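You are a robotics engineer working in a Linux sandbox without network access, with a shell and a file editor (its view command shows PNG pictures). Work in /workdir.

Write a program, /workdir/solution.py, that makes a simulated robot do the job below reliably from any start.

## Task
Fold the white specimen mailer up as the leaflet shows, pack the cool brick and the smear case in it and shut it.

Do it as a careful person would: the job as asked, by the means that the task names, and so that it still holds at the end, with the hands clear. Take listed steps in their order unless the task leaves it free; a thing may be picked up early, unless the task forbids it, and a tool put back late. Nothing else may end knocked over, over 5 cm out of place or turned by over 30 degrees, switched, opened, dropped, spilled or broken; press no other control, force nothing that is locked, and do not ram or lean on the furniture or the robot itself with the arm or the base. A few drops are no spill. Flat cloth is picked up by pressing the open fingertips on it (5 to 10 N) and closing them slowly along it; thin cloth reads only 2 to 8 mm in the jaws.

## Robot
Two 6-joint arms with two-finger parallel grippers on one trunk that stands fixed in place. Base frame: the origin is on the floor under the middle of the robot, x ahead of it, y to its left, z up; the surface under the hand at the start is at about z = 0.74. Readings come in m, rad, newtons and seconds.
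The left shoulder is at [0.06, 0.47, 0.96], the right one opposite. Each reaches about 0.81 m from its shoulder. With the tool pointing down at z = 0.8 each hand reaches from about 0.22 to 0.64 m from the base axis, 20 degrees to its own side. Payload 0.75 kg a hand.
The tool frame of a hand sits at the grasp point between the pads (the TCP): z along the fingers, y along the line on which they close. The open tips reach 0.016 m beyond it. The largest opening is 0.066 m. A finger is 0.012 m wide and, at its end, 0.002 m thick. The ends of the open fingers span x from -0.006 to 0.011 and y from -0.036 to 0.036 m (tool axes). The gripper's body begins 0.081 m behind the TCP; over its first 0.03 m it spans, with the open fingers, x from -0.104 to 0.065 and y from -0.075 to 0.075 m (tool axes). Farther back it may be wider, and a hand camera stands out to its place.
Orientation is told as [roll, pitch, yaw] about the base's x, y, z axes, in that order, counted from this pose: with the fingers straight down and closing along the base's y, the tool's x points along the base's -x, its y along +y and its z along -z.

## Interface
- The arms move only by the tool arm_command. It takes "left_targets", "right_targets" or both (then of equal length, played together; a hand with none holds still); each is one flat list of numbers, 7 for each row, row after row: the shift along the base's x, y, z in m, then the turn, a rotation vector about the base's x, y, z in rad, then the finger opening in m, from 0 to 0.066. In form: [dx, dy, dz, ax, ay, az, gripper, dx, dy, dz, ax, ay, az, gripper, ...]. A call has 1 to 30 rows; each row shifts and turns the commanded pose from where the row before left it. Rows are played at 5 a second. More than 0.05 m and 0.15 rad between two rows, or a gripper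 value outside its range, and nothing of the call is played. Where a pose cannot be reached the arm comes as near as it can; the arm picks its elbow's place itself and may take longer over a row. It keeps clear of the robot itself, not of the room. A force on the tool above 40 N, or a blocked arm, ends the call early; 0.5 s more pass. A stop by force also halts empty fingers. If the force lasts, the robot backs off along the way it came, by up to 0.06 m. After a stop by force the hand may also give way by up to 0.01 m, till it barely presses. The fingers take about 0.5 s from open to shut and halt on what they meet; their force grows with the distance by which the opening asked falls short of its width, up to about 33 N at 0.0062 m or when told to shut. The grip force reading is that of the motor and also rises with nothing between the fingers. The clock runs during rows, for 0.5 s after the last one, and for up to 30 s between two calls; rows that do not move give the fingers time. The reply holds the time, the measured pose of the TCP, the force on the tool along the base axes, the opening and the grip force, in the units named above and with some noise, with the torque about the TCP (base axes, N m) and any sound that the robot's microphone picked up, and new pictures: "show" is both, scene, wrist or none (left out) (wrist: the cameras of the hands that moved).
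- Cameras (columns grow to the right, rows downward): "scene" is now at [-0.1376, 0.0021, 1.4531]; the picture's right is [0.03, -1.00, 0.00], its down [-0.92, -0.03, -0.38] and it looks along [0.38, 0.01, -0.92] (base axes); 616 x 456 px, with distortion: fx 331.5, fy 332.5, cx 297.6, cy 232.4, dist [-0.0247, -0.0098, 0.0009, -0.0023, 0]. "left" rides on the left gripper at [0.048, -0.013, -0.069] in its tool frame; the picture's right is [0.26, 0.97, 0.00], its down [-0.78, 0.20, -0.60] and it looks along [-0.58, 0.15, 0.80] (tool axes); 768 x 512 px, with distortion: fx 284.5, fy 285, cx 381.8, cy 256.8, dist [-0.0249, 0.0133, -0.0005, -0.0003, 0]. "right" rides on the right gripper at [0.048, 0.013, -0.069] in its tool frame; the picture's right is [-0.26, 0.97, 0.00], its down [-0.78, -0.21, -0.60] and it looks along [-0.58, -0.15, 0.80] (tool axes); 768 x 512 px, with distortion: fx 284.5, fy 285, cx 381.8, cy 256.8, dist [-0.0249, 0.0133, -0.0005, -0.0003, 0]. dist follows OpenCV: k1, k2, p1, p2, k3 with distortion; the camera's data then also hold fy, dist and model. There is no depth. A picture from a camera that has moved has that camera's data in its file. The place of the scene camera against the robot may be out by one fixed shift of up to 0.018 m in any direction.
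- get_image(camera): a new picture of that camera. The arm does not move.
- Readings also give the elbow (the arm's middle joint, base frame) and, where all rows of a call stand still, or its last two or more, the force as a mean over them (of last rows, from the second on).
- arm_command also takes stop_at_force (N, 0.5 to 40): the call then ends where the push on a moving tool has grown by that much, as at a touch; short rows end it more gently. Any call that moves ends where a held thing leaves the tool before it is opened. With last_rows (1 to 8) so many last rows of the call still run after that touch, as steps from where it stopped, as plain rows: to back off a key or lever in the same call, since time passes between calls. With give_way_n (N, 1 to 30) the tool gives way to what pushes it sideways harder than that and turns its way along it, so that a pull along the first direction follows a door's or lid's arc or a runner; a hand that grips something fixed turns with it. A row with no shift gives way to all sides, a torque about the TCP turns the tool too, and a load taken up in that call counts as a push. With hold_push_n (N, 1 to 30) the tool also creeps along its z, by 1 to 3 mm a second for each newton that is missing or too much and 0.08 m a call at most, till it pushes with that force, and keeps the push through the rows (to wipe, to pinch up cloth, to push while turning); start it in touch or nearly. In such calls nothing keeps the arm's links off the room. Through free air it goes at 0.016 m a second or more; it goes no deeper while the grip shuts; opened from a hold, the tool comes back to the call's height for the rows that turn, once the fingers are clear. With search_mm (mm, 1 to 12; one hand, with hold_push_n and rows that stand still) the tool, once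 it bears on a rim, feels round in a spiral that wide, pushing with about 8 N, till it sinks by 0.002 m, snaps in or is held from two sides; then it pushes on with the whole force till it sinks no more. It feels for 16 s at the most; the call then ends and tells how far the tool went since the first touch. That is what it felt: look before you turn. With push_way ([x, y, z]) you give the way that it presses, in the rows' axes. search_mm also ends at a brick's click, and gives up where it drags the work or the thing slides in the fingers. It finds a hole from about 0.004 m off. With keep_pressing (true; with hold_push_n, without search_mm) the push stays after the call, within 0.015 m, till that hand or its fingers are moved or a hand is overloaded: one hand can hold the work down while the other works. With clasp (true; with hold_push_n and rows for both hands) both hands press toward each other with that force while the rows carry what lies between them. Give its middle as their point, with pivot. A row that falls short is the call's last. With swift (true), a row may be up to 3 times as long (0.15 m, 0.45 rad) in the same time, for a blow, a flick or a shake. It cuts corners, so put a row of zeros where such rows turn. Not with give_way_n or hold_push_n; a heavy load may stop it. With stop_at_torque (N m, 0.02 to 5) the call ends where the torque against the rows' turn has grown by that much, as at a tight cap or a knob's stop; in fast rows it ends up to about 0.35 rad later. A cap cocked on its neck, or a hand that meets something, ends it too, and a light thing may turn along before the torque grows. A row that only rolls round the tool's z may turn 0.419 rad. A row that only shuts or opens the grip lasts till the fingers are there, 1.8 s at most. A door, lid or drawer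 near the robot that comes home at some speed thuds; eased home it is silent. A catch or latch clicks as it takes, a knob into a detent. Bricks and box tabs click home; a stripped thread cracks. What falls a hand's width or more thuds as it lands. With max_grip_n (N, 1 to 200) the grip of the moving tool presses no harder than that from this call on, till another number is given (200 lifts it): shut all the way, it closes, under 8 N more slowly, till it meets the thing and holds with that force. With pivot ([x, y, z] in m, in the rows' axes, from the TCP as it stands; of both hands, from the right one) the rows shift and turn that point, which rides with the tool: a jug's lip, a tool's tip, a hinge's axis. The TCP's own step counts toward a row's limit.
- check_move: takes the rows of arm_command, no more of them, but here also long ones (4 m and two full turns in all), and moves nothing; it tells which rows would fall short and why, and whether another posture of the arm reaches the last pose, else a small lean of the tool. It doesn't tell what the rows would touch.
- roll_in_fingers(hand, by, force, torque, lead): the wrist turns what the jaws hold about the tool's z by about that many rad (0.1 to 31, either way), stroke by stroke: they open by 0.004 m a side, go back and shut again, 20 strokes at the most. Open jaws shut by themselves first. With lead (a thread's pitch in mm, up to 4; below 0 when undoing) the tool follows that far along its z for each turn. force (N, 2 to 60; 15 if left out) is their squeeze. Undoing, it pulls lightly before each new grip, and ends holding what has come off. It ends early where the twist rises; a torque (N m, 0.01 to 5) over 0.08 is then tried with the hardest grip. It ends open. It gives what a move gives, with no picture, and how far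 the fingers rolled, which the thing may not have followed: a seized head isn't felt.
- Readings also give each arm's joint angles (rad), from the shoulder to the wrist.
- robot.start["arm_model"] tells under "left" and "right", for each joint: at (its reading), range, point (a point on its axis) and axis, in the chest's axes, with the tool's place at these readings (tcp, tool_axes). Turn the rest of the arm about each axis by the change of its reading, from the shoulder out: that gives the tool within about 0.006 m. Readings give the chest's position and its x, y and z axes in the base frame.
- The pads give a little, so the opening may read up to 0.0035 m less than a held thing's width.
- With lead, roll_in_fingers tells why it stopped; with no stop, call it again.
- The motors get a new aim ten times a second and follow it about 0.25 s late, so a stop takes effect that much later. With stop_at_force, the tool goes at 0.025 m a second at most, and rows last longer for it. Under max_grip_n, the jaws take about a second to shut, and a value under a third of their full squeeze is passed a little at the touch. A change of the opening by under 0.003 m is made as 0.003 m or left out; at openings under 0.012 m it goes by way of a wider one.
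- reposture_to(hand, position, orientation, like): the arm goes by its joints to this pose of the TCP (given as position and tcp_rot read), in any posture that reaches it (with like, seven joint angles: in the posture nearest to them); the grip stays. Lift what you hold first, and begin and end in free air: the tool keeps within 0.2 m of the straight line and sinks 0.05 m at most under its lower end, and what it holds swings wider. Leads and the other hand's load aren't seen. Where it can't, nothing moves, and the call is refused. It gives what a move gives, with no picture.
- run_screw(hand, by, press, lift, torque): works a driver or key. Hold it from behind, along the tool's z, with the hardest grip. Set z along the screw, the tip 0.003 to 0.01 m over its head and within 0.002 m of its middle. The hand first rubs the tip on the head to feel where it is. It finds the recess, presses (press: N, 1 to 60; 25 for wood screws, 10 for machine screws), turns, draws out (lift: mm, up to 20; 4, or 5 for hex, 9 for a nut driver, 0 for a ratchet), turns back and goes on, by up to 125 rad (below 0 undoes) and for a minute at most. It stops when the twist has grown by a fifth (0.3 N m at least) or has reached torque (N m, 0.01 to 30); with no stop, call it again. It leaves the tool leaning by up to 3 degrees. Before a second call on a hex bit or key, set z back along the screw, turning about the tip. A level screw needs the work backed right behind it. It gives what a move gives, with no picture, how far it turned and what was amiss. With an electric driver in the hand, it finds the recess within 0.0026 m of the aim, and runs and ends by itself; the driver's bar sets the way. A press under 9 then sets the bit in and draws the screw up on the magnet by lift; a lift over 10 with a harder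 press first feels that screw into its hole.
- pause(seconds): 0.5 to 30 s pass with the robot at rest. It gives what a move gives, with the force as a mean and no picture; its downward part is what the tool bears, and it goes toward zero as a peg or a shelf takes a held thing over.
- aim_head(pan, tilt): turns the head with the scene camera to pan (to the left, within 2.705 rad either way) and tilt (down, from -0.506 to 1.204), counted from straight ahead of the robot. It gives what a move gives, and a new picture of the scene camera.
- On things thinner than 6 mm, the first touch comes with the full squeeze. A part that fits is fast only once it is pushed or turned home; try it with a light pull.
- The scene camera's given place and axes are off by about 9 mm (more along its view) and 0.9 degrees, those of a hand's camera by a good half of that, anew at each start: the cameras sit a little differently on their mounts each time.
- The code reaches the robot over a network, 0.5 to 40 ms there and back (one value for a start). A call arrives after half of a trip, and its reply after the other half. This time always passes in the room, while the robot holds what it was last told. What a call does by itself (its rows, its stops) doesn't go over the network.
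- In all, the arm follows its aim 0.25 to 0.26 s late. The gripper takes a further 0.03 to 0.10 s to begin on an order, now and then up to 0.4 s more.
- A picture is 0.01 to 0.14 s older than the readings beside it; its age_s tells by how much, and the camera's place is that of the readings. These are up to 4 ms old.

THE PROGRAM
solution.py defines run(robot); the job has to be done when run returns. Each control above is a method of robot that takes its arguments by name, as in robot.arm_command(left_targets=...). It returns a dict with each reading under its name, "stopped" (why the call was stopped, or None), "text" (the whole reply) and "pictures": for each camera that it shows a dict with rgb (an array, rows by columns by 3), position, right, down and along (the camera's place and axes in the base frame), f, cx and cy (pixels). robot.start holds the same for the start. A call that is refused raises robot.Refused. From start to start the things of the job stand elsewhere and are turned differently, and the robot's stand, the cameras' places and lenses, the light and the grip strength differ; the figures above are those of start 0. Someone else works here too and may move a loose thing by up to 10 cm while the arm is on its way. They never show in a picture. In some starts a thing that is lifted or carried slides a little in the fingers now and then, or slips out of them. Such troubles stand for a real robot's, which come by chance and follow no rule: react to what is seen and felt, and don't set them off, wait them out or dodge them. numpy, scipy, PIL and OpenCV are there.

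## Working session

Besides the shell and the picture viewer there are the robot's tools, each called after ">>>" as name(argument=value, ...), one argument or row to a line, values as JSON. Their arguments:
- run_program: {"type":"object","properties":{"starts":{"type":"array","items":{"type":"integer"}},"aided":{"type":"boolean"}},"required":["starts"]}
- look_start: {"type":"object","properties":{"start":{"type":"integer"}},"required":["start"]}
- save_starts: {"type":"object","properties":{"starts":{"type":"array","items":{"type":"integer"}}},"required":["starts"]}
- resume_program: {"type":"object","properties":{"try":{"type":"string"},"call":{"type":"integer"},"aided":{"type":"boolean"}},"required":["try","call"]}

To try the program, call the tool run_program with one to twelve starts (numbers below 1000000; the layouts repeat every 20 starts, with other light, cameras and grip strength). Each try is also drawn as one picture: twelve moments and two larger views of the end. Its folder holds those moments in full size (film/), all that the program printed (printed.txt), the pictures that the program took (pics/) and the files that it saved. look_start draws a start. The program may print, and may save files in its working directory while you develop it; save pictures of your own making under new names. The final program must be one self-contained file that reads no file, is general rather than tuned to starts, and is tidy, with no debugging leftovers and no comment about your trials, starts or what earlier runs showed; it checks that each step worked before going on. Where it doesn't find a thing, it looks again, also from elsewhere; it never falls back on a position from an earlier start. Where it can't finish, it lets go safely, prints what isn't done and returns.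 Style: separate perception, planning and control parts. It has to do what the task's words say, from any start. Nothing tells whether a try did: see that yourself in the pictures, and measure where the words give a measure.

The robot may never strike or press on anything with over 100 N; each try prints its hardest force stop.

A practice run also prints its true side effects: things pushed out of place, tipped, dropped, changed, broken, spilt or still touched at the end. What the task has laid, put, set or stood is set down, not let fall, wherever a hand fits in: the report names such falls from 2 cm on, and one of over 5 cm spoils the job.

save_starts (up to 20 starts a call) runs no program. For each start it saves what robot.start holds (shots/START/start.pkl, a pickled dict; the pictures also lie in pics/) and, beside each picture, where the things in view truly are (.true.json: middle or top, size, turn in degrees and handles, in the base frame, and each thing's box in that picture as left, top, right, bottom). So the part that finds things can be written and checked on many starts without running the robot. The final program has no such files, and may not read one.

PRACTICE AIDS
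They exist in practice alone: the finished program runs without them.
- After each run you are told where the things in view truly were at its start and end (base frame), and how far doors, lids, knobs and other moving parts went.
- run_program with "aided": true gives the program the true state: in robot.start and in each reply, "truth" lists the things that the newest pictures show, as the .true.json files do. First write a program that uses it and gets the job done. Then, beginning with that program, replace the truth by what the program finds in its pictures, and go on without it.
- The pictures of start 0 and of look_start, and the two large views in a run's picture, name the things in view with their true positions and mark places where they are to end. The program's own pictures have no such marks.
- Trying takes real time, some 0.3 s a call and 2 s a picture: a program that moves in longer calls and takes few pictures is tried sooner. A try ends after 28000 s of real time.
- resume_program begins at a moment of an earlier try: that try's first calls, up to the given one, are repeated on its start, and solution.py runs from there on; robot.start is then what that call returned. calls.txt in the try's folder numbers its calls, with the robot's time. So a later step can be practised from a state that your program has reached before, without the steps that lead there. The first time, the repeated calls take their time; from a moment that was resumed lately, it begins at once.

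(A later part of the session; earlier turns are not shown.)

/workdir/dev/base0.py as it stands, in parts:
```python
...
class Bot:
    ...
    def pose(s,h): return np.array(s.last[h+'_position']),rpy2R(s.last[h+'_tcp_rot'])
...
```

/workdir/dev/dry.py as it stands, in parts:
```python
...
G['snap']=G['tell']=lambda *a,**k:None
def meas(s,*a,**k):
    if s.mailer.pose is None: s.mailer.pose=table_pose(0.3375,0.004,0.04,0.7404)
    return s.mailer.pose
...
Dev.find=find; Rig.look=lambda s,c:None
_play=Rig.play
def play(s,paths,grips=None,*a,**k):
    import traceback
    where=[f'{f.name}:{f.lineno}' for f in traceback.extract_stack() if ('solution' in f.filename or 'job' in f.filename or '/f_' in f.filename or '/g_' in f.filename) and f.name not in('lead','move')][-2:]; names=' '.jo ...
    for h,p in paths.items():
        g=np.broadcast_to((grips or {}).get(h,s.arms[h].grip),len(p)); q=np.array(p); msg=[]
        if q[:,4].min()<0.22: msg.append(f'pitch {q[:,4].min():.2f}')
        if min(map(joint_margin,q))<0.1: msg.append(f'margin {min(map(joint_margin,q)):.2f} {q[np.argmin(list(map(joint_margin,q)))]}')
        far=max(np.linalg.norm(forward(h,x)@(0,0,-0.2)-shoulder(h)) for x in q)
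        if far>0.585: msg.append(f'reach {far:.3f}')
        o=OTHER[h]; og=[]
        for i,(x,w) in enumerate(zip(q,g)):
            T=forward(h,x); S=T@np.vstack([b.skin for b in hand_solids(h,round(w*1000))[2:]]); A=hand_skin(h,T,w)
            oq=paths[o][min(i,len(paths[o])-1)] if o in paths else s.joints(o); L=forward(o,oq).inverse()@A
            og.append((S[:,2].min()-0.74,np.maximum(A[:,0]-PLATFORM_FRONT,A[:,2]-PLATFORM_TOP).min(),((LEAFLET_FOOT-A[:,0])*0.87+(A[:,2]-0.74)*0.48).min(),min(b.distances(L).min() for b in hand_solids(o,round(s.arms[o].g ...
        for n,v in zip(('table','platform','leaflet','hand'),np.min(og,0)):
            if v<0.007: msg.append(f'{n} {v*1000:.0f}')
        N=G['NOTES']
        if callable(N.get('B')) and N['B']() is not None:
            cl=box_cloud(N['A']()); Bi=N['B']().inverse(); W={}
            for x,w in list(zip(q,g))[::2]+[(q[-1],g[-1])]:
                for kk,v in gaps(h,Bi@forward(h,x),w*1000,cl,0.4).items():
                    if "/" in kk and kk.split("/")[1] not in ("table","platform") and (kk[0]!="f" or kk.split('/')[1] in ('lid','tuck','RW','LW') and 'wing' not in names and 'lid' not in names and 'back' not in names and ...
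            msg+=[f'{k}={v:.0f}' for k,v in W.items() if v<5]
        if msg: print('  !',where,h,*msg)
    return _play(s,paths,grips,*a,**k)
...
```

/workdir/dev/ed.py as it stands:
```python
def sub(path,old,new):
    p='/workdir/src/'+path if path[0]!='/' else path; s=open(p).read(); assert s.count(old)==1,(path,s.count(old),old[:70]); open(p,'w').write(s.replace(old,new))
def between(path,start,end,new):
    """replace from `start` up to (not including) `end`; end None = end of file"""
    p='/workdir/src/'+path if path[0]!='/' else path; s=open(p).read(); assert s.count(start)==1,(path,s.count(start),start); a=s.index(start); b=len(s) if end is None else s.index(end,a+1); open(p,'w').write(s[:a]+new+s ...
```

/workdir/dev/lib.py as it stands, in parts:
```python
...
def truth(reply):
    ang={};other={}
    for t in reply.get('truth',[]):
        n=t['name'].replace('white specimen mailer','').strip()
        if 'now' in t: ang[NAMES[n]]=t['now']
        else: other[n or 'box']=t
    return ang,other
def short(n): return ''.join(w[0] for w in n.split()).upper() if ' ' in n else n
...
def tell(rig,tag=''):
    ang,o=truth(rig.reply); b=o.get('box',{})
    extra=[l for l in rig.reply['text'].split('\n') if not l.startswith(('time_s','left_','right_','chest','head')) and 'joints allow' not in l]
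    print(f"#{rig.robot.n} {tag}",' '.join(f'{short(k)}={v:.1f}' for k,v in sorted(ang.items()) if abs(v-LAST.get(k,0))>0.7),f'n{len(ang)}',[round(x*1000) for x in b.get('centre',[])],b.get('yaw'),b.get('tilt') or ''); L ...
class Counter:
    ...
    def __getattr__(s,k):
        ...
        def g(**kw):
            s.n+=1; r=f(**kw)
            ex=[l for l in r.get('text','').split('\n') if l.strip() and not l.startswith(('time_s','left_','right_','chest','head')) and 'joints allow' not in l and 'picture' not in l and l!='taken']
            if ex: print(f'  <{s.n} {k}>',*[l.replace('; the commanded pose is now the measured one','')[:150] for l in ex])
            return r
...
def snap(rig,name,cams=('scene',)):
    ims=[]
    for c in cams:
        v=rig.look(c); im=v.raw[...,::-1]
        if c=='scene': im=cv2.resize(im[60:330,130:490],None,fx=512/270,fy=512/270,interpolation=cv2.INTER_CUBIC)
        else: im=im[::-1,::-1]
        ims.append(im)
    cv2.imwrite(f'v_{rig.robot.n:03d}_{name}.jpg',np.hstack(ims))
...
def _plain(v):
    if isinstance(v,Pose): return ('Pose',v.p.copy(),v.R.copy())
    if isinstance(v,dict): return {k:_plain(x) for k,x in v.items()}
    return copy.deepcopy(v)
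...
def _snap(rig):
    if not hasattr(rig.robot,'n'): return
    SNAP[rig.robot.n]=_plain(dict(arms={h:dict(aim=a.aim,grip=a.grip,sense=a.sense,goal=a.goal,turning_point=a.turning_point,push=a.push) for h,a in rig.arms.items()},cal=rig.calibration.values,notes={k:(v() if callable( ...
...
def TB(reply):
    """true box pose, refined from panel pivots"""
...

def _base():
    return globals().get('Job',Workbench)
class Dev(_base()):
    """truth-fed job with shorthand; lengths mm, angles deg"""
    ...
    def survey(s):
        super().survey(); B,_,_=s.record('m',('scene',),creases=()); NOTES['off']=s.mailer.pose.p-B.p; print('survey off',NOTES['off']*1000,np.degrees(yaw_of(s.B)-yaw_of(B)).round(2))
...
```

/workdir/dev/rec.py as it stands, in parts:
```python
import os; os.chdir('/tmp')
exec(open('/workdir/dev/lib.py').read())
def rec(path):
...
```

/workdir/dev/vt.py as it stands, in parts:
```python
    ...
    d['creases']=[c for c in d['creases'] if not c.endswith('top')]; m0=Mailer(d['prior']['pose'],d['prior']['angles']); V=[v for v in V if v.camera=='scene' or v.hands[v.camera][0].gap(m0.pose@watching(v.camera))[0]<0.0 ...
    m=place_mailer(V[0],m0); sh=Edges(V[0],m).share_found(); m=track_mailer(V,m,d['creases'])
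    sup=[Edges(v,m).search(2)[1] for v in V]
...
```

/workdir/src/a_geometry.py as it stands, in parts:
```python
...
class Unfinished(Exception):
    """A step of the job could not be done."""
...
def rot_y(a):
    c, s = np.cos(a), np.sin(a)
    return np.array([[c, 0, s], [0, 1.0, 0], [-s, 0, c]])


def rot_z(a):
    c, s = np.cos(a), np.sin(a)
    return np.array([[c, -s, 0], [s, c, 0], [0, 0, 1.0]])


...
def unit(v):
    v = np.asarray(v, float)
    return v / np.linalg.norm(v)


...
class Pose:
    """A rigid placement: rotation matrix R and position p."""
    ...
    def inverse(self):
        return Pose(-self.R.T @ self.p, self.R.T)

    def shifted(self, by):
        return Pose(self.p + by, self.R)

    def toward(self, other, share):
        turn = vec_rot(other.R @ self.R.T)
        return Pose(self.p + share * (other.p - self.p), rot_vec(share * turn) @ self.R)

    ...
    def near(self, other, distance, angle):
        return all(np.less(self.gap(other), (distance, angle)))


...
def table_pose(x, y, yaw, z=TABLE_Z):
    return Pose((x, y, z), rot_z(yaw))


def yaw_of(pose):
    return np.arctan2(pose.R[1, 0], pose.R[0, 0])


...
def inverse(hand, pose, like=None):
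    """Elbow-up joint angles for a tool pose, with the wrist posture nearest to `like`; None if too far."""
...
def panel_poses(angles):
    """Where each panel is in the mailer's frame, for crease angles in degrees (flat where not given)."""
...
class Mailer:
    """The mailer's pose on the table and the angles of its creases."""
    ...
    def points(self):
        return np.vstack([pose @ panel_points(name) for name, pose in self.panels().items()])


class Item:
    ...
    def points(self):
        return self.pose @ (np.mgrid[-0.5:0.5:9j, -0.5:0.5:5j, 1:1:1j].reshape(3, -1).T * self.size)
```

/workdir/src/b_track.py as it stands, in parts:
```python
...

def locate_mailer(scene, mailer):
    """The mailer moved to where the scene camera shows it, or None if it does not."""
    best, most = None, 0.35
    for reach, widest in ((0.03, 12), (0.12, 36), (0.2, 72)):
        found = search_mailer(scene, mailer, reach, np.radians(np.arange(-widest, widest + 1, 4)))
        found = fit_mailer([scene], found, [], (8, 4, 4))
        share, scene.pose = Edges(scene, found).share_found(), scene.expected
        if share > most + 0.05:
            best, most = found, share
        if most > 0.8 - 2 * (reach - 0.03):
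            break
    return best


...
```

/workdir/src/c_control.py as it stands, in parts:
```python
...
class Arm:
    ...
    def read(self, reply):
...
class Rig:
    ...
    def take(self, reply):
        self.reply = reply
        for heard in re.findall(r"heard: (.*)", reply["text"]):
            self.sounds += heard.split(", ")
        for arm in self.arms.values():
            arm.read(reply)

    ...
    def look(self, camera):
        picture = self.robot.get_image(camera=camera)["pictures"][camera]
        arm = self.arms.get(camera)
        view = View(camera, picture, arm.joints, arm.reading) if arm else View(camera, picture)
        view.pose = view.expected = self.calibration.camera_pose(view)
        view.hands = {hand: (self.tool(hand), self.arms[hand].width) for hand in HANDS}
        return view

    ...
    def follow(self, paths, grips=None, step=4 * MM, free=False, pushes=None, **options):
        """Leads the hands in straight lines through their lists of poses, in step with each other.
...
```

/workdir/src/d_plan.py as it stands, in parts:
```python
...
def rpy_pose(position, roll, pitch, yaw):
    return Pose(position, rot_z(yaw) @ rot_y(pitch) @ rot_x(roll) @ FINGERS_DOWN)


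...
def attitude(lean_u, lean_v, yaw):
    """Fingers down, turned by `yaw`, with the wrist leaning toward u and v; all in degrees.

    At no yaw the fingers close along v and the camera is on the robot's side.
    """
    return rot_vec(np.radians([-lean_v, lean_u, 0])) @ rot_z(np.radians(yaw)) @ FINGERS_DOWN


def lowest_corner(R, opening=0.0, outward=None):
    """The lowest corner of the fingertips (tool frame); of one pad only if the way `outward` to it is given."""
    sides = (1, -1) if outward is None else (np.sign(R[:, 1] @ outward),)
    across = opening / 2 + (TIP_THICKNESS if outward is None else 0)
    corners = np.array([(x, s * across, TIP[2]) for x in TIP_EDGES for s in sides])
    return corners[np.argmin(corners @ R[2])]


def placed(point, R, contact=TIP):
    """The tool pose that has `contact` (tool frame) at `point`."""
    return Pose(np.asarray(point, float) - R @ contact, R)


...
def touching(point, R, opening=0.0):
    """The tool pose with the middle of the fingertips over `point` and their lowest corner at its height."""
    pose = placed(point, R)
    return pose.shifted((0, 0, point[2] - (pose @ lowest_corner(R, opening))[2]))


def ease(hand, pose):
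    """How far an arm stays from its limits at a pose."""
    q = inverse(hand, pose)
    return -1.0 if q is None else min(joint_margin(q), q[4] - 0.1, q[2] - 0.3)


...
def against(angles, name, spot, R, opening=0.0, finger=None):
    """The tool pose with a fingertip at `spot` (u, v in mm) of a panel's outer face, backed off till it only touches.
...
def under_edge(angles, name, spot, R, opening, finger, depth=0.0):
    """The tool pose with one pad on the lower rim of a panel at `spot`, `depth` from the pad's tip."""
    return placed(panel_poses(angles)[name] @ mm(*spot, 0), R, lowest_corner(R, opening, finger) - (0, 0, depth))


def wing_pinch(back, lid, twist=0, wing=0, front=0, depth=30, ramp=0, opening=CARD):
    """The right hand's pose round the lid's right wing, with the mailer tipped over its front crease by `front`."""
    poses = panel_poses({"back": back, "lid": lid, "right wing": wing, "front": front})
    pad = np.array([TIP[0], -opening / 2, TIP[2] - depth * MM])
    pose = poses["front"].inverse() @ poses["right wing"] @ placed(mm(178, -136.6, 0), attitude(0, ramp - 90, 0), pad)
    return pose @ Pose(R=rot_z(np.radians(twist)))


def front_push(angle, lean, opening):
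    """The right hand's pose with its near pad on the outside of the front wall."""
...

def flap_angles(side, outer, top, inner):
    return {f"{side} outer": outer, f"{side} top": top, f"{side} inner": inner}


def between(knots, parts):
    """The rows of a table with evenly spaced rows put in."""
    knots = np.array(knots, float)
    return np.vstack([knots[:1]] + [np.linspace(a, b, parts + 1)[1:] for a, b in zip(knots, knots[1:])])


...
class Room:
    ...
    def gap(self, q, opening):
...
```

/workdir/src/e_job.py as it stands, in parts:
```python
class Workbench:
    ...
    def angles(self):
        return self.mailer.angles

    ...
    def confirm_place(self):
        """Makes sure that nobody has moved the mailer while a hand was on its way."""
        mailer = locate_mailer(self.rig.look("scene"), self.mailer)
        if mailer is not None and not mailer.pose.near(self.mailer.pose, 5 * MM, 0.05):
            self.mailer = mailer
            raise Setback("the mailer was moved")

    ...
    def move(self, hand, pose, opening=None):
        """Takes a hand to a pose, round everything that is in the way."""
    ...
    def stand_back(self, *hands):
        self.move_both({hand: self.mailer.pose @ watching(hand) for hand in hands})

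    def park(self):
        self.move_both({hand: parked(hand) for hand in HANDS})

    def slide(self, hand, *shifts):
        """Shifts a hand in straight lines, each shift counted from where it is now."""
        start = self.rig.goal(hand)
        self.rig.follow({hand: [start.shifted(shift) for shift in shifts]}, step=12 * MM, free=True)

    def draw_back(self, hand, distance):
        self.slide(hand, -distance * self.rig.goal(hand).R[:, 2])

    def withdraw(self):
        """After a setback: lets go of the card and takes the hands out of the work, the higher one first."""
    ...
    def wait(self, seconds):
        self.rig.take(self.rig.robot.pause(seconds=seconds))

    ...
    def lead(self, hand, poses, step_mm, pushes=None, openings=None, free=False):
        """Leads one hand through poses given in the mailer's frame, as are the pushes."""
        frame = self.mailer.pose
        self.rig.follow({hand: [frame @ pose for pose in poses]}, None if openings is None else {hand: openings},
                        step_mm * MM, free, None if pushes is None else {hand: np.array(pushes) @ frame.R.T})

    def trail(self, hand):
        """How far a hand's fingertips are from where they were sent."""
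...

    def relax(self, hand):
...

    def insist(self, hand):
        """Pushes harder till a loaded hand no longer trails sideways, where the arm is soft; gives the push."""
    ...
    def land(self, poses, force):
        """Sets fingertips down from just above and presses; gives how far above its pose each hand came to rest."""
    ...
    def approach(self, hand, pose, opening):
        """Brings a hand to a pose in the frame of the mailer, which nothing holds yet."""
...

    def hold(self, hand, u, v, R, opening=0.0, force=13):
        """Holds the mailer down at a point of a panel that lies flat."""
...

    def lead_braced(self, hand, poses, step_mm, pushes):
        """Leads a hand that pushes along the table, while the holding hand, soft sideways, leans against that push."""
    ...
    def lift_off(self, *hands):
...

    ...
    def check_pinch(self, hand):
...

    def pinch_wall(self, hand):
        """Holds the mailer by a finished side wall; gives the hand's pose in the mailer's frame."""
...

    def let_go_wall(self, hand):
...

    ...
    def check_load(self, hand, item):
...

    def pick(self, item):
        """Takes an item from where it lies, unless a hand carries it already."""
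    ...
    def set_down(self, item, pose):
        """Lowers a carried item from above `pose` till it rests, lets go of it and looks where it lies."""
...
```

```bash
cd /workdir && grep -c "def locate_mailer" src/b_track.py && cat > src/f_fold.py <<'E'


# ======================================================================================
# The folds
# ======================================================================================

PRYING_PLACE = (0.305, 0.02, np.radians(-15))
FOLDING_PLACE = (0.405, 0.0, 0.0)


class Folder(Workbench):
    """One attempt at each fold. Card keeps about 0.6 of a bend, so all creases are bent far beyond square."""

    # ---- moving the mailer ----

    def inspect(self, *creases):
        """Stands back and measures; again if the mailer is found far from where it was thought to be."""
        for _ in range(3):
            expected = self.mailer.pose
            try:
                self.stand_back(*HANDS)
            except Setback:
                self.withdraw()
                with suppress(Setback):
                    self.park()
                    self.stand_back(*HANDS)
            with suppress(Setback):
                self.measure(*creases)
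                if self.mailer.pose.near(expected, 0.04, 0.25):
                    return
        raise Unfinished("keep the mailer in view")

    def bring_to(self, place, distance=9 * MM, angle=0.06):
        goal = table_pose(*place, self.mailer.pose.p[2])
        for _ in range(4):
            if self.mailer.pose.near(goal, distance, angle):
                return
            if self.angles["left outer"] < 10:
                self.drag(goal)
            else:
                self.carry(goal)
            self.inspect()

    def drag(self, goal):
        """Drags the mailer with a fingertip of each hand, on its side flap if that is flat and else on the base."""
        start = self.mailer.pose
        u, lean = (30, 8) if self.angles["front"] < 10 else (-12, -8)
        spots = {hand: touching(mm(u, s * (125 if self.angles[f"{hand} outer"] < 10 else 37), CARD / MM),
                                attitude(lean, 17 * s, 90 * s)) for hand, s in SIDE.items()}
        for hand in HANDS:
            self.move(hand, (start @ spots[hand]).shifted(mm(0, 0, 25)), 0.0)
        self.confirm_place()
        rises = self.land({hand: start @ spots[hand] for hand in HANDS}, 7)
        spots = {hand: spot.shifted((0, 0, rises[hand])) for hand, spot in spots.items()}
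        pulls = {hand: 3 * unit((goal @ spot).p - (start @ spot).p) for hand, spot in spots.items()}
        self.rig.follow({hand: [start.toward(goal, share) @ spots[hand] for share in (0.02, 0.33, 0.66, 1, 1)] for hand in HANDS},
                        step=5 * MM, pushes={hand: [pulls[hand] + (0, 0, -7)] * 4 + [(0, 0, -4)] for hand in HANDS})
        self.mailer.pose = goal
        self.lift_off(*HANDS)

    def carry(self, goal):
        """Slides the mailer by its finished right wall."""
        grip = self.pinch_wall("right")
        self.rig.follow({"right": [self.mailer.pose.toward(goal, share) @ grip for share in (0.5, 1)]}, step=4 * MM)
        self.mailer.pose = goal
        self.let_go_wall("right")

    # ---- front and back walls ----

    def crease_back(self):
        """Gets the lid off the table and bends the back wall up by the lid's right wing."""
        self.bring_to(PRYING_PLACE)
        self.pry_lid()
        self.scoop_wing()
        self.lead("right", [wing_pinch(back, 6, twist) for back, twist in ((45, 10), (55, 25), (65, 30), (78, 30))], 6)
        self.angles.update(back=40, lid=6)
        self.wait(8)
        self.lead("right", [wing_pinch(60, 6, 10), wing_pinch(45, 6)], 6)
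        self.leave_wing()
        self.lift_off("left")

    def pry_lid(self):
        """Buckles the lid up by pushing on the rim of its right wing, so that the wing stays off the table."""
        R, spot, outward = attitude(8, -22, 70), mm(211, -108, 0), rot_z(-0.34)[:, 0]
        corner = lowest_corner(R, OPEN, (1, 0, 0))

        def rim(back):
            return panel_poses({"back": back, "lid": min(0.8 * back, 10 + 0.2 * back)})["lid"] @ spot

        beside = placed(spot + 6 * MM * outward, R, corner)
        self.move("right", self.mailer.pose @ beside.shifted(mm(0, 0, 30)), OPEN)
        self.hold("left", -8, 10, attitude(-5, 22, 90), force=11)
        rise = self.land({"right": self.mailer.pose @ beside}, 3)["right"]

        def follow_rim(knots, step, weight=0):
            self.lead_braced("right", [placed(rim(back) + (0, 0, rise), R, corner) for back, _ in knots], step,
                             [force * unit(mm(56.5, -40, 0) - rim(back)) - (0, 0, weight) for back, force in knots])

        follow_rim([(0, 8)] * 2, 2, 2)
        follow_rim([(3, 8), (6, 8), (10, 8), (15, 7), (20, 6), (26, 5), (32, 4), (38, 3)], 5)
        self.note("pried")
        self.wait(4)
        follow_rim([(30, 1), (22, 0), (14, 0)], 8)
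        self.slide("right", *(mm((0, 0, 0), (22, -8, 0), (25, -45, 0)) @ self.mailer.pose.R.T))
        self.angles.update(back=10, lid=5)
        self.note("released")

    def scoop_wing(self):
        """Scoops the raised wing up with the lower finger and pinches it."""
        def tip(v, z):
            return placed(mm(178, v, z), attitude(0, -58, 0), mm(3.5, -33, 16.5))

        self.move("right", self.mailer.pose @ tip(-175, 25), OPEN)
        self.lead("right", [tip(-165, 9), tip(-150, 4.5)], 5, free=True)
        self.lead("right", [tip(-123, 4.5)], 5)
        scoop = [(5, 12, 5, 17, 25, 66), (12, 15, 8, 20, 15, 66), (20, 18, 10, 25, 8, 66), (26, 18, 10, 30, 0, 26),
                 (32, 16, 8, 30, 0, 8)]
        self.lead("right", [wing_pinch(back, lid, 0, wing, 0, depth, ramp, width * MM)
                            for back, lid, wing, depth, ramp, width in scoop], 5, openings=[row[-1] * MM for row in scoop])
        self.pinch("right")

    def reach_wing(self):
        """Brings the open right hand beside the lid's right wing; gives the pose that has the wing between the jaws."""
        around = wing_pinch(self.angles["back"], self.angles["lid"], opening=0.0)
        self.move("right", self.mailer.pose @ around @ Pose(mm(0, 0, -50)), 0.06)
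        return around

    def leave_wing(self):
        self.rig.grip({"right": 0.05})
        self.slide("right", *(mm((0, -45, 0), (-30, -70, 40)) @ self.mailer.pose.R.T))

    def hold_flap(self):
        self.hold("left", 0, 175, attitude(0, 28, 90), OPEN)

    def crease_front(self):
        """Holds the front wall on the table and tips the rest of the mailer up, which creases that wall."""
        self.bring_to(FOLDING_PLACE)
        around = self.reach_wing()
        self.hold("left", -78, -20, attitude(-22, 10, -90))
        self.lead("right", [around], 8, free=True)
        self.pinch("right")
        self.lead("right", [wing_pinch(44, 6, twist, front=front)
                            for front, twist in ((0, 0), (10, 5), (20, 5), (35, 10), (45, 10), (53, 12), (63, 12))], 8)
        self.note("tipped")
        self.wait(12)
        self.lead("right", [wing_pinch(44, 6, front=front) for front in (55, 45, 35)], 8)
        self.lift_off("left")
        self.angles["front"] = 38
        self.move("left", rpy_pose((0.30, 0.30, 0.98), 0, 0, -1.2))
        self.lead("right", [wing_pinch(44, 6, front=front) for front in (25, 12, 0)], 8)
        self.angles.update(front=32, back=42)
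        self.leave_wing()

    def press_home(self, hand, pose, push):
        """Presses till the hand has sunk to the pose, since card gives way slowly, and lets the crease take."""
        for harder in np.arange(1.0, 2.3, 0.12):
            self.lead(hand, [pose], 2, [harder * np.array(push)])
            self.wait(1.5)
            if self.trail(hand)[2] < 1.5 * MM:
                break
        self.note("home", harder)
        self.lead(hand, [pose], 2, [0.6 * harder * np.array(push)])
        self.wait(8)

    def fold_back(self, further):
        """Presses the back wall far over with the upright lid."""
        self.bring_to(FOLDING_PLACE)
        around = self.reach_wing()
        self.hold_flap()
        self.lead("right", [around], 8, free=True)
        self.pinch("right")
        self.lead("right", [wing_pinch(*row) for row in ((70, 6, 5), (100, 6, 5), (120, 0, 20))
                            if row[0] > min(self.angles["back"], 110)], 7)
        self.check_pinch("right")
        self.angles.update({"back": 87, "lid": -25, "left back ear": -18, "right back ear": -18})
        knots = [(127, -16, 16, 12), (134, -35, 10, 9), (141, -50, 5, 7)]
        self.lead("right", [wing_pinch(*row[:3]) for row in knots], 3, [(0, 0, -row[3]) for row in knots])
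        self.press_home("right", wing_pinch(151 + further, -50), (0, 0, -8))
        self.lead("right", [wing_pinch(*row) for row in ((135, -45), (115, -38), (92, -28))], 8)
        self.leave_wing()
        self.lift_off("left")

    def fold_front(self, further):
        """Pushes the front wall far over."""
        self.bring_to(FOLDING_PLACE)
        self.hold_flap()
        start = self.angles["front"]
        first = front_push(start, -16, 0.056)
        self.move("right", self.mailer.pose @ first.shifted(mm(-8, 0, 25)), 0.056)
        self.lead("right", [first.shifted(mm(-8, 0, 0)), first.shifted(mm(-2, 0, 0))], 6, free=True)
        knots = [(angle, -18, 0.056, 4, angle) for angle in (36, 50, 65, 80, 95) if angle > start]
        knots += [(110, -22, 0.05, 4, 115), (125, -25, 0.04, 5, 135), (138, -28, 0.035, 8, 152)]
        self.lead("right", [front_push(*row[:3]) for row in knots], 5,
                  [force * rot_y(np.radians(way))[:, 2] for *_, force, way in knots], [row[2] for row in knots])
        self.angles.update({"front": 88, "left front ear": -13, "right front ear": -13})
        self.press_home("right", front_push(150 + further, -28, 0.035), (2.6, 0, -9.7))
        self.lead("right", [front_push(*row, 0.035) for row in ((125, -25), (110, -22), (95, -20), (75, -20))], 10)
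        self.slide("right", mm(0, 0, 40))
        self.lift_off("left")

    def square_walls(self, further):
        """Nudges the walls upright again: folding the ears in leaves them leaning out."""
        self.bring_to(FOLDING_PLACE, 20 * MM, 0.12)
        self.hold_flap()
        if self.angles["front"] < 87:
            first = front_push(self.angles["front"] - 5, -12, 0.05)
            self.move("right", self.mailer.pose @ first.shifted(mm(-5, 0, 25)), 0.05)
            self.lead("right", [first.shifted(mm(-5, 0, 0))], 6, free=True)
            self.lead("right", [front_push(93 + further, -12, 0.05)], 3, [(1.5, 0, 0)])
            self.lead("right", [first, first.shifted(mm(0, 0, 30))], 8, free=True)
            self.angles["front"] = 89
        if self.angles["back"] < 87:
            lid = self.angles["lid"]
            self.lead("right", [self.reach_wing()], 8, free=True)
            self.lead("right", [wing_pinch(94 + further, lid + 12, opening=0.06)], 4)
            self.lead("right", [wing_pinch(90, lid, opening=0.0)], 8, free=True)
            self.angles["back"] = 88
            self.leave_wing()
        self.lift_off("left")

    # ---- ears ----

    # Where the fingertip touches an ear, and rows of: the ear's angle, the hand's lean toward u and outward, its yaw.
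    EAR_SWEEPS = {
        "back": ((78, 139), [(-38, 12, 54, 90), (-10, 3, 48, 90), (25, -6, 42, 90), (50, -14, 26, 85), (75, -24, 12, 80),
                             (100, -31, 5, 85), (130, -33, 3, 90), (156, -33, 3, 90)]),
        "front": ((-80, 140), [(-38, 2, 45, 90), (30, 0, 45, 90), (70, 0, 38, 90), (100, 0, 22, 90), (130, 0, 8, 90),
                               (159, 0, 3, 90)]),
    }

    def fold_ears(self, hand, further):
        self.bring_to(FOLDING_PLACE)
        other, s = OTHER[hand], -SIDE[hand]
        self.hold(other, 0, 120 * s, attitude(0, 28 * s, 90 * s), OPEN, 16)
        for wall in ("back", "front"):
            if self.angles[f"{hand} {wall} ear"] < 85:
                self.fold_ear(hand, wall, further)
        self.lift_off(other)

    def fold_ear(self, hand, wall, further):
        """Sweeps an ear far in with a fingertip."""
        s, ear = SIDE[hand], f"{hand} {wall} ear"
        (u, v), knots = self.EAR_SWEEPS[wall]

        def touch(angle, lean_u, lean_v, yaw):
            return against({**self.angles, wall: 87, ear: angle}, ear, (u, s * v), attitude(lean_u, s * lean_v, -s * yaw))

        deepest, *last = knots[-1]
        path = [touch(*row) for row in between(knots, 3)[:-1] if row[0] > self.angles[ear] - 36]
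        self.move(hand, self.mailer.pose @ path[0] @ Pose(mm(0, 0, -40)), 0.0)
        self.lead(hand, path[:1], 8, free=True)
        self.lead(hand, path[1:] + [touch(deepest + further, *last)], 5)
        self.angles[ear] = 90
        self.wait(10)
        self.lead(hand, [touch(135, *last), touch(110, *last), touch(110, *last) @ Pose(mm(0, 0, -50))], 10, free=True)

    # ---- side walls ----

    def hold_base(self, hand):
        self.bring_to(FOLDING_PLACE, 20 * MM, 0.12)
        s = SIDE[hand]
        self.hold(hand, -16, 37 * s, attitude(0, 19 * s, 90 * s))

    def pry_flap(self, hand):
        """Buckles a side flap up by pushing on its end, so that the end stays off the table."""
        s, inner = SIDE[hand], f"{hand} inner"
        out, R = np.array([0, s, 0.0]), attitude(0, 18 * s, 0)

        def rim(outer, rest):
            return under_edge(flap_angles(hand, outer, rest / 2, rest / 2), inner, (0, s * 220.4), R, 0.04, out)

        def push(outer, rest):
            return 7 * unit(s * mm(0, 98, 0) - rim(outer, rest) @ lowest_corner(R, 0.04, out))

        self.hold_base(OTHER[hand])
        beside = self.mailer.pose @ rim(0, 0).shifted(7 * MM * out)
        self.move(hand, beside.shifted(mm(0, 0, 20)), 0.04)
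        level = (0, 0, self.land({hand: beside}, 3)[hand])
        self.lead_braced(hand, [rim(0, 0).shifted(level)] * 3, 2, [(0, -7 * s, -2)])
        arc = ((2, 3), (4, 9), (6, 16), (5, 24), (3, 32), (1, 40), (0, 48))
        self.lead_braced(hand, [rim(*row).shifted(level) for row in arc], 3, [push(*row) for row in arc])
        self.angles.update(flap_angles(hand, 0, 8, 10))
        self.wait(3)
        self.note("pried")
        self.lead_braced(hand, [rim(*arc[-1])] * 2, 6, [(0, 0, 0)])
        self.slide(hand, self.mailer.pose.R @ (0.03 * out))
        self.lift_off(OTHER[hand])

    def raise_flap(self, hand):
        """Slips a finger under the flap's end and lifts the outer wall up against the ears."""
        s, inner = SIDE[hand], f"{hand} inner"
        out, R = np.array([0, s, 0.0]), attitude(0, 42 * s, 0)

        def tip(v, z):
            return placed(mm(0, s * v, z), R, lowest_corner(R, 0.04, out))

        def touch(*angles):
            return against(flap_angles(hand, *angles), inner, (-5, s * 208), R, 0.04, out)

        self.hold_base(OTHER[hand])
        self.move(hand, self.mailer.pose @ tip(240, 25), 0.04)
        self.lead(hand, [tip(231, 9), tip(228, 4)], 4, free=True)
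        self.lead(hand, [tip(205, 4)], 3, [-2 * out])
        self.lead(hand, [touch(*row) for row in ((5, 18, 6), (20, 20, 8), (40, 21, 9), (55, 21, 9), (70, 21, 9), (85, 21, 9),
                                                 (90, 26, 12), (90, 36, 15))], 7)
        self.angles.update(flap_angles(hand, 48, 14, 16))
        self.wait(5)
        self.lead(hand, [touch(*row) for row in ((85, 24, 7), (60, 22, 5), (35, 18, 3))], 12, free=True)
        self.draw_back(hand, 0.03)
        self.lift_off(OTHER[hand])

    def close_side(self, hand):
        self.hold_base(OTHER[hand])
        if self.angles[f"{hand} inner"] < 85:
            self.rig.sounds.clear()
            self.roll_flap(hand)
        else:
            self.move(hand, self.mailer.pose @ wall_stroke(hand, 80), 0.03)
            self.lead(hand, [wall_stroke(hand, 40)], 8, free=True)
        self.latch_flap(hand)
        self.lift_off(OTHER[hand])

    def roll_flap(self, hand):
        """Rolls the inner wall over and down with one finger while the other backs the outer wall."""
        s, inner = SIDE[hand], f"{hand} inner"
        inward = np.array([0, -s, 0.0])

        def touch(outer, top, bend, lean):
            return against(flap_angles(hand, outer, top, bend), inner, (-12, s * 208), attitude(-18, s * lean, 0), 0.056, inward)

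        def astride(v, z, outside, lean=0):
            R, opening = attitude(-18, s * lean, 0), (outside - v) * MM / np.cos(np.radians(lean))
            return placed(mm(-12, s * v, z), R, lowest_corner(R, opening, inward)), opening

        if self.angles[inner] < 40:
            path = [touch(*row) for row in ((35, 18, 3, 15), (60, 24, 8, 15), (88, 25, 9, 15), (90, 38, 15, 15),
                                            (90, 55, 15, 15), (90, 70, 15, 10))]
            self.move(hand, self.mailer.pose @ path[0].shifted(mm(0, 0, 25)), 0.056)
            self.lead(hand, path[:1], 8, free=True)
            self.lead(hand, path[1:], 6)
            knots = [(47, 54, 100.6, 8), (52, 38, 101, 5)]
        else:
            ridge = 108 + 58 * np.cos(np.radians(self.angles[f"{hand} outer"]))
            self.move(hand, self.mailer.pose @ astride(ridge - 66, 100, ridge)[0], OPEN)
            self.lead(hand, [astride(ridge - 66, 85, ridge)[0]], 8, free=True)
            knots = [(ridge - 66, 34, ridge), (38, 32, 102)]
        knots += [(55, 24, 104), (55, 14, 104), (57, 6, 104), (68, 6, 102), (76, 6, 101), (85, 6, 100)]
        poses, openings = zip(*[astride(*row) for row in knots])
        self.lead(hand, poses, 3, openings=openings)
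        self.angles.update(flap_angles(hand, 90, 81, 99))
        self.note("down")

    def latch_flap(self, hand):
        """Squeezes the double wall lightly and strokes it downward till both tabs have clicked into their slots."""
        for squeeze in (8, 11, 14):
            self.lead(hand, [wall_stroke(hand, 30)], 6, openings=[0.016], free=True)
            self.rig.grip({hand: 0.0}, max_grip_n=squeeze)
            self.lead(hand, [wall_stroke(hand, 21)], 2, [(0, 0, -0.8 * squeeze)])
            self.relax(hand)
            self.rig.grip({hand: 0.02}, max_grip_n=200)
            if self.rig.sounds.count("click") >= 2:
                break
        self.slide(hand, mm(0, 0, 55))

    # ---- packing ----

    def set_aside(self, item):
        """Moves an item out of the room that the folding needs."""
        self.pick(item)
        hand = item.hand
        others = [other.pose.p for other in self.items if other.pose is not None]
        spots = [table_pose(x, 0.44 * SIDE[hand], turn, self.mailer.pose.p[2])
                 for x in (0.36, 0.30, 0.44, 0.50) for turn in np.radians(np.arange(0, 360, 30))]
        spot = max((spot for spot in spots if all(np.linalg.norm(spot.p - p) > 0.11 for p in others)),
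                   key=lambda spot: min(0.4, *(ease(hand, (spot @ item.grip).shifted((0, 0, z))) for z in (0, 0.08)))
                   - 0.02 * (spot @ item.grip).gap(self.rig.tool(hand))[1] - abs(spot.p[0] - 0.36))
        self.slide(hand, mm(0, 0, 35))
        self.move(hand, (spot @ item.grip).shifted(mm(0, 0, 30)))
        self.set_down(item, spot)

    def pack(self, item):
        """Lays an item in the middle of the mailer, on what is in there already, with its length from side to side."""
        self.pick(item)
        hand = item.hand
        self.slide(hand, mm(0, 0, 85))
        self.check_load(hand, item)
        self.stand_back(OTHER[hand])
        self.measure()
        u, v, level = -MM, 0.0, CARD
        for below in filter(self.is_packed, self.items):
            u, v = np.clip((self.mailer.pose.inverse() @ below.pose.p)[:2], mm(-7, -20), mm(5, 20))
            level += below.size[2]
        spot = max((table_pose(u, v, turn, level) for turn in (-np.pi / 2, np.pi / 2)),
                   key=lambda spot: -SIDE[hand] * (spot @ item.grip).R[1, 2])
        tool = spot @ item.grip
        self.approach(hand, tool.shifted(mm(-8, 0, 85)), None)
        self.check_load(hand, item)
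        self.lead(hand, [tool.shifted(mm(-4, 0, 45)), tool.shifted(mm(0, 0, 18))], 8, free=True)
        self.set_down(item, self.mailer.pose @ spot)

    def is_packed(self, item):
        return item.pose is not None and (np.abs(self.mailer.pose.inverse() @ item.pose.p)[:2] < mm(42, 62)).all()

    # ---- the lid ----

    def turn_flap(self, hand, name, grip, deepest, rest):
        """Pinches a flap of the lid with the hand at `grip` (in the flat blank) and turns it about its crease."""
        def pinch(angle):
            return panel_poses({**self.angles, name: angle})[name] @ grip

        start, away = self.angles[name], Pose(mm(0, 0, -55))
        self.move(hand, self.mailer.pose @ pinch(start) @ away, 0.06)
        self.lead(hand, [pinch(start)], 8, free=True)
        self.pinch(hand)
        self.lead(hand, [pinch(angle) for angle in np.linspace(start, deepest, 9)[1:]], 8)
        self.angles[name] = rest
        self.wait(6)
        self.lead(hand, [pinch(angle) for angle in np.linspace(deepest, rest, 4)[1:]], 10)
        self.rig.grip({hand: 0.03})
        self.lead(hand, [pinch(rest) @ away], 10, free=True)

    def hold_wall(self, hand):
        self.bring_to(FOLDING_PLACE, 20 * MM, 0.1)
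        self.lead(hand, [self.pinch_wall(hand)], 2, [(0, 0, -8)])

    def fold_tuck(self, further):
        self.hold_wall("left")
        grip = placed(mm(243, -50, 1.4), rot_z(np.radians(30)) @ attitude(0, -90, 180))
        self.turn_flap("right", "tuck", grip, 115 + further, 66)
        self.let_go_wall("left")

    def fold_wing(self, hand, further):
        """Turns a wing in, then squeezes it far over toward the lid."""
        s, wing = SIDE[hand], f"{hand} wing"
        self.hold_wall(OTHER[hand])
        R = attitude(0, 90 * s, 0)
        if self.angles[wing] < 50:
            self.turn_flap(hand, wing, placed(mm(162, s * 111, 1.4), rot_z(np.radians(-46 * s)) @ R), 104, 58)
        lid = panel_poses(self.angles)["lid"]

        def pad(v, z, opening):
            return lid @ placed(mm(178, s * v, z), R, TIP + (0, np.sign(R[2, 1]) * opening * MM / 2, 0))

        def go(knots, step, free=False):
            self.lead(hand, [pad(*row) for row in knots], step, openings=[row[2] * MM for row in knots], free=free)

        squeezed = 2 + 49.4 * np.sin(np.radians(157 + further))
        self.move(hand, self.mailer.pose @ pad(150, 26, 60), 0.06)
        go([(125, 26, 60)], 8, True)
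        go([(105, 28, 60), (92, 34, 60), (78, 36, 56), (50, 33, 45), (36, 31, 38)], 5)
        go([(36, squeezed, squeezed)], 3)
        self.angles[wing] = 91
        self.wait(6)
        go([(36, 45, 48), (45, 61, 66), (45, 61, 66), (150, 61, 66)], 8, True)
        self.let_go_wall(OTHER[hand])

    def shut_lid(self):
        """Pulls the lid down with one finger while the other turns the tuck flap in behind the front wall."""
        def hand_attitude(lid, tilt):
            return rot_y(np.radians(-tilt)) @ attitude(0, np.interp(lid, (0, 50), (35, 6)), -90)

        def pull(lid, tilt, opening=OPEN):
            return against({**self.angles, "lid": lid}, "lid", (212, 0), hand_attitude(lid, tilt), opening, (1, 0, 0))

        def astride(lid, tuck, depth):
            poses = panel_poses({**self.angles, "lid": lid, "tuck": tuck})
            behind, before = poses["lid"] @ mm(210, 0, 0), poses["tuck"] @ mm(TUCK_U / MM + depth, 0, 0)
            across = behind - before
            R, opening = hand_attitude(lid, np.degrees(np.arctan2(across[2], across[0]))), np.linalg.norm(across)
            return placed(before, R, lowest_corner(R, opening, (-1, 0, 0))), opening

        self.bring_to(FOLDING_PLACE, 20 * MM, 0.1)
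        holder = touching(mm(-15, -91, 61.5), attitude(0, -68, 0))
        self.approach("right", holder.shifted(mm(0, -5, 22)), 0.0)
        self.land({"right": self.mailer.pose @ holder}, 11)
        start = self.angles["lid"]
        first = pull(start - 10, 0)
        self.move("left", self.mailer.pose @ first @ Pose(mm(0, 0, -70)), OPEN)
        self.lead("left", [first], 8, free=True)
        self.angles["back"] = 89
        if start < 68:
            arc = [lid for lid in (0, 15, 30, 45) if lid > start] + [54]
            self.lead("left", [pull(lid, 0) for lid in arc], 6, [-2.3 * rot_y(np.radians(-lid))[:, 0] for lid in arc])
            self.angles["lid"] = 40
            poses, openings = zip(*[astride(54, *row) for row in ((66, 34), (85, 36), (100, 36), (116, 36))])
            self.lead("left", poses, 4, [(-1, 0, -2), (1, 0, -3), (1.5, 0, -3), (1.8, 0, -3)], openings)
            push = self.insist("left")
            self.note("insisted", push)
            poses, openings = zip(*[astride(*row) for row in ((62, 114, 33), (70, 106, 27))])
            self.lead("left", poses, 3, [push], openings)
            self.note("entered")
            self.lead("left", [pull(71, 15, 0.06)], 5, openings=[0.06])
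        self.lead("left", [pull(80, 10, 0.06)], 5, openings=[0.06])
        self.angles.update(lid=90, tuck=88)
        self.lift_off("right")
        self.lead("left", [pull(91, 5, 0.06)] * 2, 4, [(0, 0, -4), (0, 0, -10)])
        self.wait(4)
        self.lift_off("left")
E
cat > src/g_job.py <<'E'


# ======================================================================================
# The job
# ======================================================================================

WALLS = ("front", "back", "lid")
EARS = tuple(f"{side} {wall} ear" for side in HANDS for wall in ("back", "front"))
FOLDING_HALF_WIDTH = 0.31


class Job(Folder):
    """The steps in the leaflet's order; each is attempted till the pictures show that it is done."""

    def note(self, *args):
        pass

    def achieve(self, aim, attempt, done, creases=(), tries=5):
        """`attempt` and `done` are told how many attempts have gone before."""
        for number in range(tries):
            if done(number):
                return
            try:
                attempt(number)
            except Setback as setback:
                print(f"Setback while trying to {aim}: {setback}")
                self.withdraw()
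            if creases:
                self.inspect(*creases)
        if not done(tries):
            raise Unfinished(aim)

    def bend(self, aim, attempt, least, creases):
        """Gets creases to their least angles; each new attempt bends further, and is let off with a little less."""
        self.achieve(aim, lambda number: attempt(3 * min(number, 2)),
                     lambda number: all(self.angles[crease] > angle - max(number - 1, 0) for crease, angle in least.items()),
                     {*least, *creases})

    def prepare(self):
        self.achieve("find the mailer", lambda _: self.survey(), lambda _: self.mailer is not None)
        for item in self.items:
            self.achieve(f"find the {item.name}", lambda _: self.find(item), lambda _: item.pose is not None)
        for item in self.items:
            self.achieve(f"set the {item.name} aside", lambda _: self.set_aside(item),
                         lambda _: item.pose is not None and np.abs(item.points()[:, 1]).min() > FOLDING_HALF_WIDTH, tries=8)

    def walls(self):
        self.bend("crease the back wall", lambda _: self.crease_back(), {"back": 30}, ["lid"])
        self.bend("crease the front wall", lambda _: self.crease_front(), {"front": 20}, WALLS)
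        self.bend("fold the back wall up", self.fold_back, {"back": 84}, WALLS)
        self.bend("fold the front wall up", self.fold_front, {"front": 84}, WALLS + EARS)

    def ears(self):
        for hand in HANDS:
            self.bend(f"fold the {hand} ears in", lambda further: self.fold_ears(hand, further),
                      {f"{hand} back ear": 84, f"{hand} front ear": 84}, WALLS)
        self.bend("stand the walls upright", self.square_walls, {"front": 85, "back": 85}, WALLS)

    def side(self, hand):
        outer, inner = f"{hand} outer", f"{hand} inner"

        def end_is_raised(_):
            return (panel_poses(self.angles)[inner] @ (0, SIDE[hand] * INNER_END, 0))[2] > 7 * MM or self.angles[outer] > 25

        def latched(number):
            heard = self.rig.sounds.count("click") >= 2
            return self.angles[outer] > 83 and self.angles[inner] > 85 and (heard or number > 2)

        self.achieve(f"lift the {hand} flap", lambda _: self.pry_flap(hand), end_is_raised, (outer, inner))
        self.bend(f"raise the {hand} wall", lambda _: self.raise_flap(hand), {outer: 25}, [inner])
        self.achieve(f"latch the {hand} wall", lambda _: self.close_side(hand), latched, (*WALLS, outer, inner))
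        self.angles.update(flap_angles(hand, 90, 81, 99))

    def packing(self):
        for item in self.items:
            self.achieve(f"pack the {item.name}", lambda _: self.pack(item), lambda _: self.is_packed(item), WALLS, tries=8)

    def closing(self):
        self.bend("fold the tuck flap", self.fold_tuck, {"tuck": 52}, ["lid"])
        for hand in ("right", "left"):
            self.bend(f"fold the {hand} wing in", lambda further: self.fold_wing(hand, further), {f"{hand} wing": 86}, ["lid"])
        self.achieve("shut the lid", lambda _: self.shut_lid(), lambda _: self.angles["back"] + self.angles["lid"] > 174,
                     (*WALLS, "tuck"))

    def work(self):
        self.prepare()
        self.walls()
        self.ears()
        self.side("right")
        self.side("left")
        self.packing()
        self.closing()

    def clear_hands(self):
        """Puts down what is still carried and takes the hands away from the work."""
        self.withdraw()
        for item in filter(None, map(self.load, HANDS)):
            with suppress(Setback):
                self.set_aside(item)
        with suppress(Setback):
            self.park()


def run(robot):
    job = Job(Rig(robot))
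    try:
        job.work()
        print("The mailer is folded, packed and shut.")
    except Unfinished as aim:
        print(f"Not done: could not {aim}, nor what comes after it.")
    job.clear_hands()
E
python3 - <<'E'
exec(open('/workdir/dev/ed.py').read())
sub('d_plan.py','def flap_angles(','''def wall_stroke(hand, height):
    """A hand's pose astride its side wall, with the fingertips at that height (mm)."""
    return placed(mm(-5, SIDE[hand] * 95, height), attitude(-18, 0, 0))


def flap_angles(''')
sub('/workdir/dev/vt.py','place_mailer','locate_mailer')
between('/workdir/dev/lib.py','def _base():',None,'''class Dev(Job):
    """the job, with records and comparison against the truth"""
    talk=False; snaps=False; cams=('scene',); watch='right'
    def __init__(s,rig):
        super().__init__(rig)
        if NOTES.get('B') is not None: s.mailer=Mailer(NOTES.get('B'),NOTES.get('A'))
        NOTES['B']=lambda:s.mailer and s.mailer.pose; NOTES['A']=lambda:s.mailer and s.mailer.angles
        for it in s.items:
            it.pose=NOTES.get(it.name); NOTES[it.name]=lambda it=it:it.pose
        s.seen={}; look=rig.look
        def looking(c):
            v=look(c); s.seen[c]=rig.robot.last; return v
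        rig.look=looking
    B=property(lambda s:s.mailer.pose)
    def record(s,kind,prior,**extra):
        rig=s.rig; pics={}; A={}; O={}; B=None
        for c,r in s.seen.items():
            p=dict(r['pictures'][c]); a,o=truth(r); A.update(a); O.update(o)
            p['rgb']=cv2.imencode('.jpg',np.asarray(p['rgb'])[...,::-1],[cv2.IMWRITE_JPEG_QUALITY,97,cv2.IMWRITE_JPEG_SAMPLING_FACTOR,cv2.IMWRITE_JPEG_SAMPLING_FACTOR_444])[1]; pics[c]=p
            if c=='scene' and 'box' in o: B=TB(r)
        _snap(rig)
        pickle.dump(_plain(dict(pics=pics,A=A,O=O,B=B,prior=prior and dict(pose=prior.pose,angles=prior.angles),cal=rig.calibration.values,arms={h:dict(joints=a.joints,reading=a.reading,width=a.width) for h,a in rig.arms.items()},**extra)),open(f'{kind}_{rig.robot.n:03d}.pkl','wb'))
        return B,A,O
    def measure(s,*creases):
        s.seen={}; prior=s.mailer
        try: super().measure(*creases)
        finally: B,A,O=s.record('m',prior,creases=creases)
        print(f' #{s.rig.robot.n}',*(s.B.p[:2]*1000).round().astype(int),f'{np.degrees(yaw_of(s.B)):.0f}°',*[f'{short(c)}={s.angles[c]:.0f}'+(f'(true {A[c]:.0f})' if abs(A.get(c,s.angles[c])-s.angles[c])>3.5 and 'inner' not in c else '') for c in sorted(creases,key=CREASES.index)],end=';')
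    def look_at(s,item,camera):
        s.seen={}; guess=item.pose
        try: super().look_at(item,camera)
        finally: s.record('i',s.mailer,item=item.name,guess=guess)
        g=item.pose.gap(guess); print(f' #{s.rig.robot.n} {g[0]*1000:.0f}mm {np.degrees(g[1]):.0f}°',end=';')
    def achieve(s,aim,attempt,*a,**k):
        def told(number):
            _snap(s.rig); print(f"\\n@{s.rig.robot.n} {aim.replace('the ','')}{' AGAIN' if number else ''}:",end=''); attempt(number)
        return super().achieve(aim,told,*a,**k)
    def st(s,t,h=None,c=TIP): tell(s.rig,f"{t} "+(f"{tip(s.rig,h,s.B,c).round(1)} F{s.rig.arms[h].force.round(0)} w{s.rig.arms[h].width*1000:.1f}" if h else ''))
    def note(s,*a):
        if a[0]=='strains': print(f' {len(a[1])} strains max {a[1].max()}',end=''); return
        if a[0]=='landed': print(' z',*a[1].values(),end=','); return
        if not s.talk: return
        if s.snaps: snap(s.rig,str(a[0]).replace(' ','')[:12],s.cams)
        else:
            for c in s.cams: s.rig.look(c)
        print(); s.st(' '.join(map(str,a)),s.watch)
def whole(d,*steps):
    try:
        for step in steps or (d.work,): step()
        print('\\nDONE')
    except Unfinished as e: print('\\nUNFINISHED',e)
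    d.clear_hands()
''')
sub('/workdir/dev/lib.py',"s.n+=1; r=f(**kw)","s.n+=1; r=s.last=f(**kw)")
sub('/workdir/dev/lib.py',"and l!='taken']","and l!='taken' and 'stops so far' not in l]")
sub('/workdir/dev/lib.py',"""print(f'  <{s.n} {k}>',*[l.replace('; the commanded pose is now the measured one','')[:150] for l in ex])""","""print(f' <{s.n}',*[re.sub(r'stopped in row (\\d+) \\((.).*held thing left.*',r'\\2slip',l.replace('; the commanded pose is now the measured one','').replace('heard: ',''))[:150] for l in ex],end='>')""")
f='/workdir/dev/dry.py'
between(f,'def meas(s','_play=Rig.play','''Dev.measure=Dev.confirm_place=Dev.look_at=Dev.st=Dev.note=lambda *a,**k:None
L0=eval(os.environ.get('LAYOUT','((0.3375,0.004,0.04),(0.305,0.377,-2.0),(0.434,-0.285,2.06))'))
def find(s,it): it.pose=table_pose(*L0[1+s.items.index(it)])
def _sv(s): s.mailer=Mailer(table_pose(*L0[0],0.7404))
Dev.survey=_sv; Dev.find=find; Rig.look=lambda s,c:None
Dev.load=lambda s,h:next((i for i in s.items if i.hand==h),None)
_latch=Dev.latch_flap
def latch(s,h): s.rig.sounds+=['click']*2; _latch(s,h)
Dev.latch_flap=latch
''')
sub(f,"if msg: print('  !',where,h,*msg)","if msg: print('\\n  !',names,h,*msg,end='')")
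E
cat > solution.py <<'E'
exec(open('/workdir/dev/lib.py').read())
def run(robot):
    whole(Dev(Rig(Counter(robot))))
E
python3 dev/dry.py 2>&1 | grep -E "@|hand|platform|leaflet|table|margin|pitch|reach|dry|Error|line|UNF|DONE" | cut -c1-170
```

```text
1
@0 find mailer:
@0 find cool brick:
@0 find smear case:
@0 set smear case aside:
@10 crease back wall:
@45 crease front wall:
  ! crease_front:138 reach_wing:125 right leaflet 1
  ! hold:185 land:165 left platform 5
  ! hold:185 land:167 left platform 4
  ! <lambda>:49 crease_front:140 right margin 0.09 [ 0.29  1.14  1.19  1.77  1.36 -1.58] leaflet 1
  ! <lambda>:49 crease_front:142 right leaflet 6 f+/RW=2 f-/RW=-5
  ! crease_front:147 lift_off:198 left platform 4
@71 fold back wall up:
  ! fold_back:168 reach_wing:125 right leaflet 6
  ! <lambda>:35 fold_back:170 right leaflet 6
  ! <lambda>:35 fold_back:172 right margin 0.10 [ 0.41  0.79  1.96  1.95  1.42 -2.96]
  ! fold_back:178 press_home:157 right margin 0.05 [ 0.41  0.84  1.94  1.96  1.43 -3.  ]
  ! fold_back:178 press_home:162 right margin 0.05 [ 0.41  0.84  1.94  1.96  1.43 -3.  ]
@89 fold front wall up:
@104 fold left ears in:
@122 fold right ears in:
@142 lift right flap:
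@156 raise right wall:
@170 latch right wall:
  ! close_side:316 roll_flap:349 right hand -0 body/RI=-10
@187 lift left flap:
@201 raise left wall:
@215 latch left wall:
  ! close_side:316 roll_flap:349 left hand -0 body/LI=-10
@232 pack cool brick:
@244 pack smear case:
@256 fold tuck flap:
@274 fold right wing in:
@298 fold left wing in:
@322 shut lid:
  ! <lambda>:82 shut_lid:490 left platform 7
DONE
dry ok 320 calls 8.9 s
```

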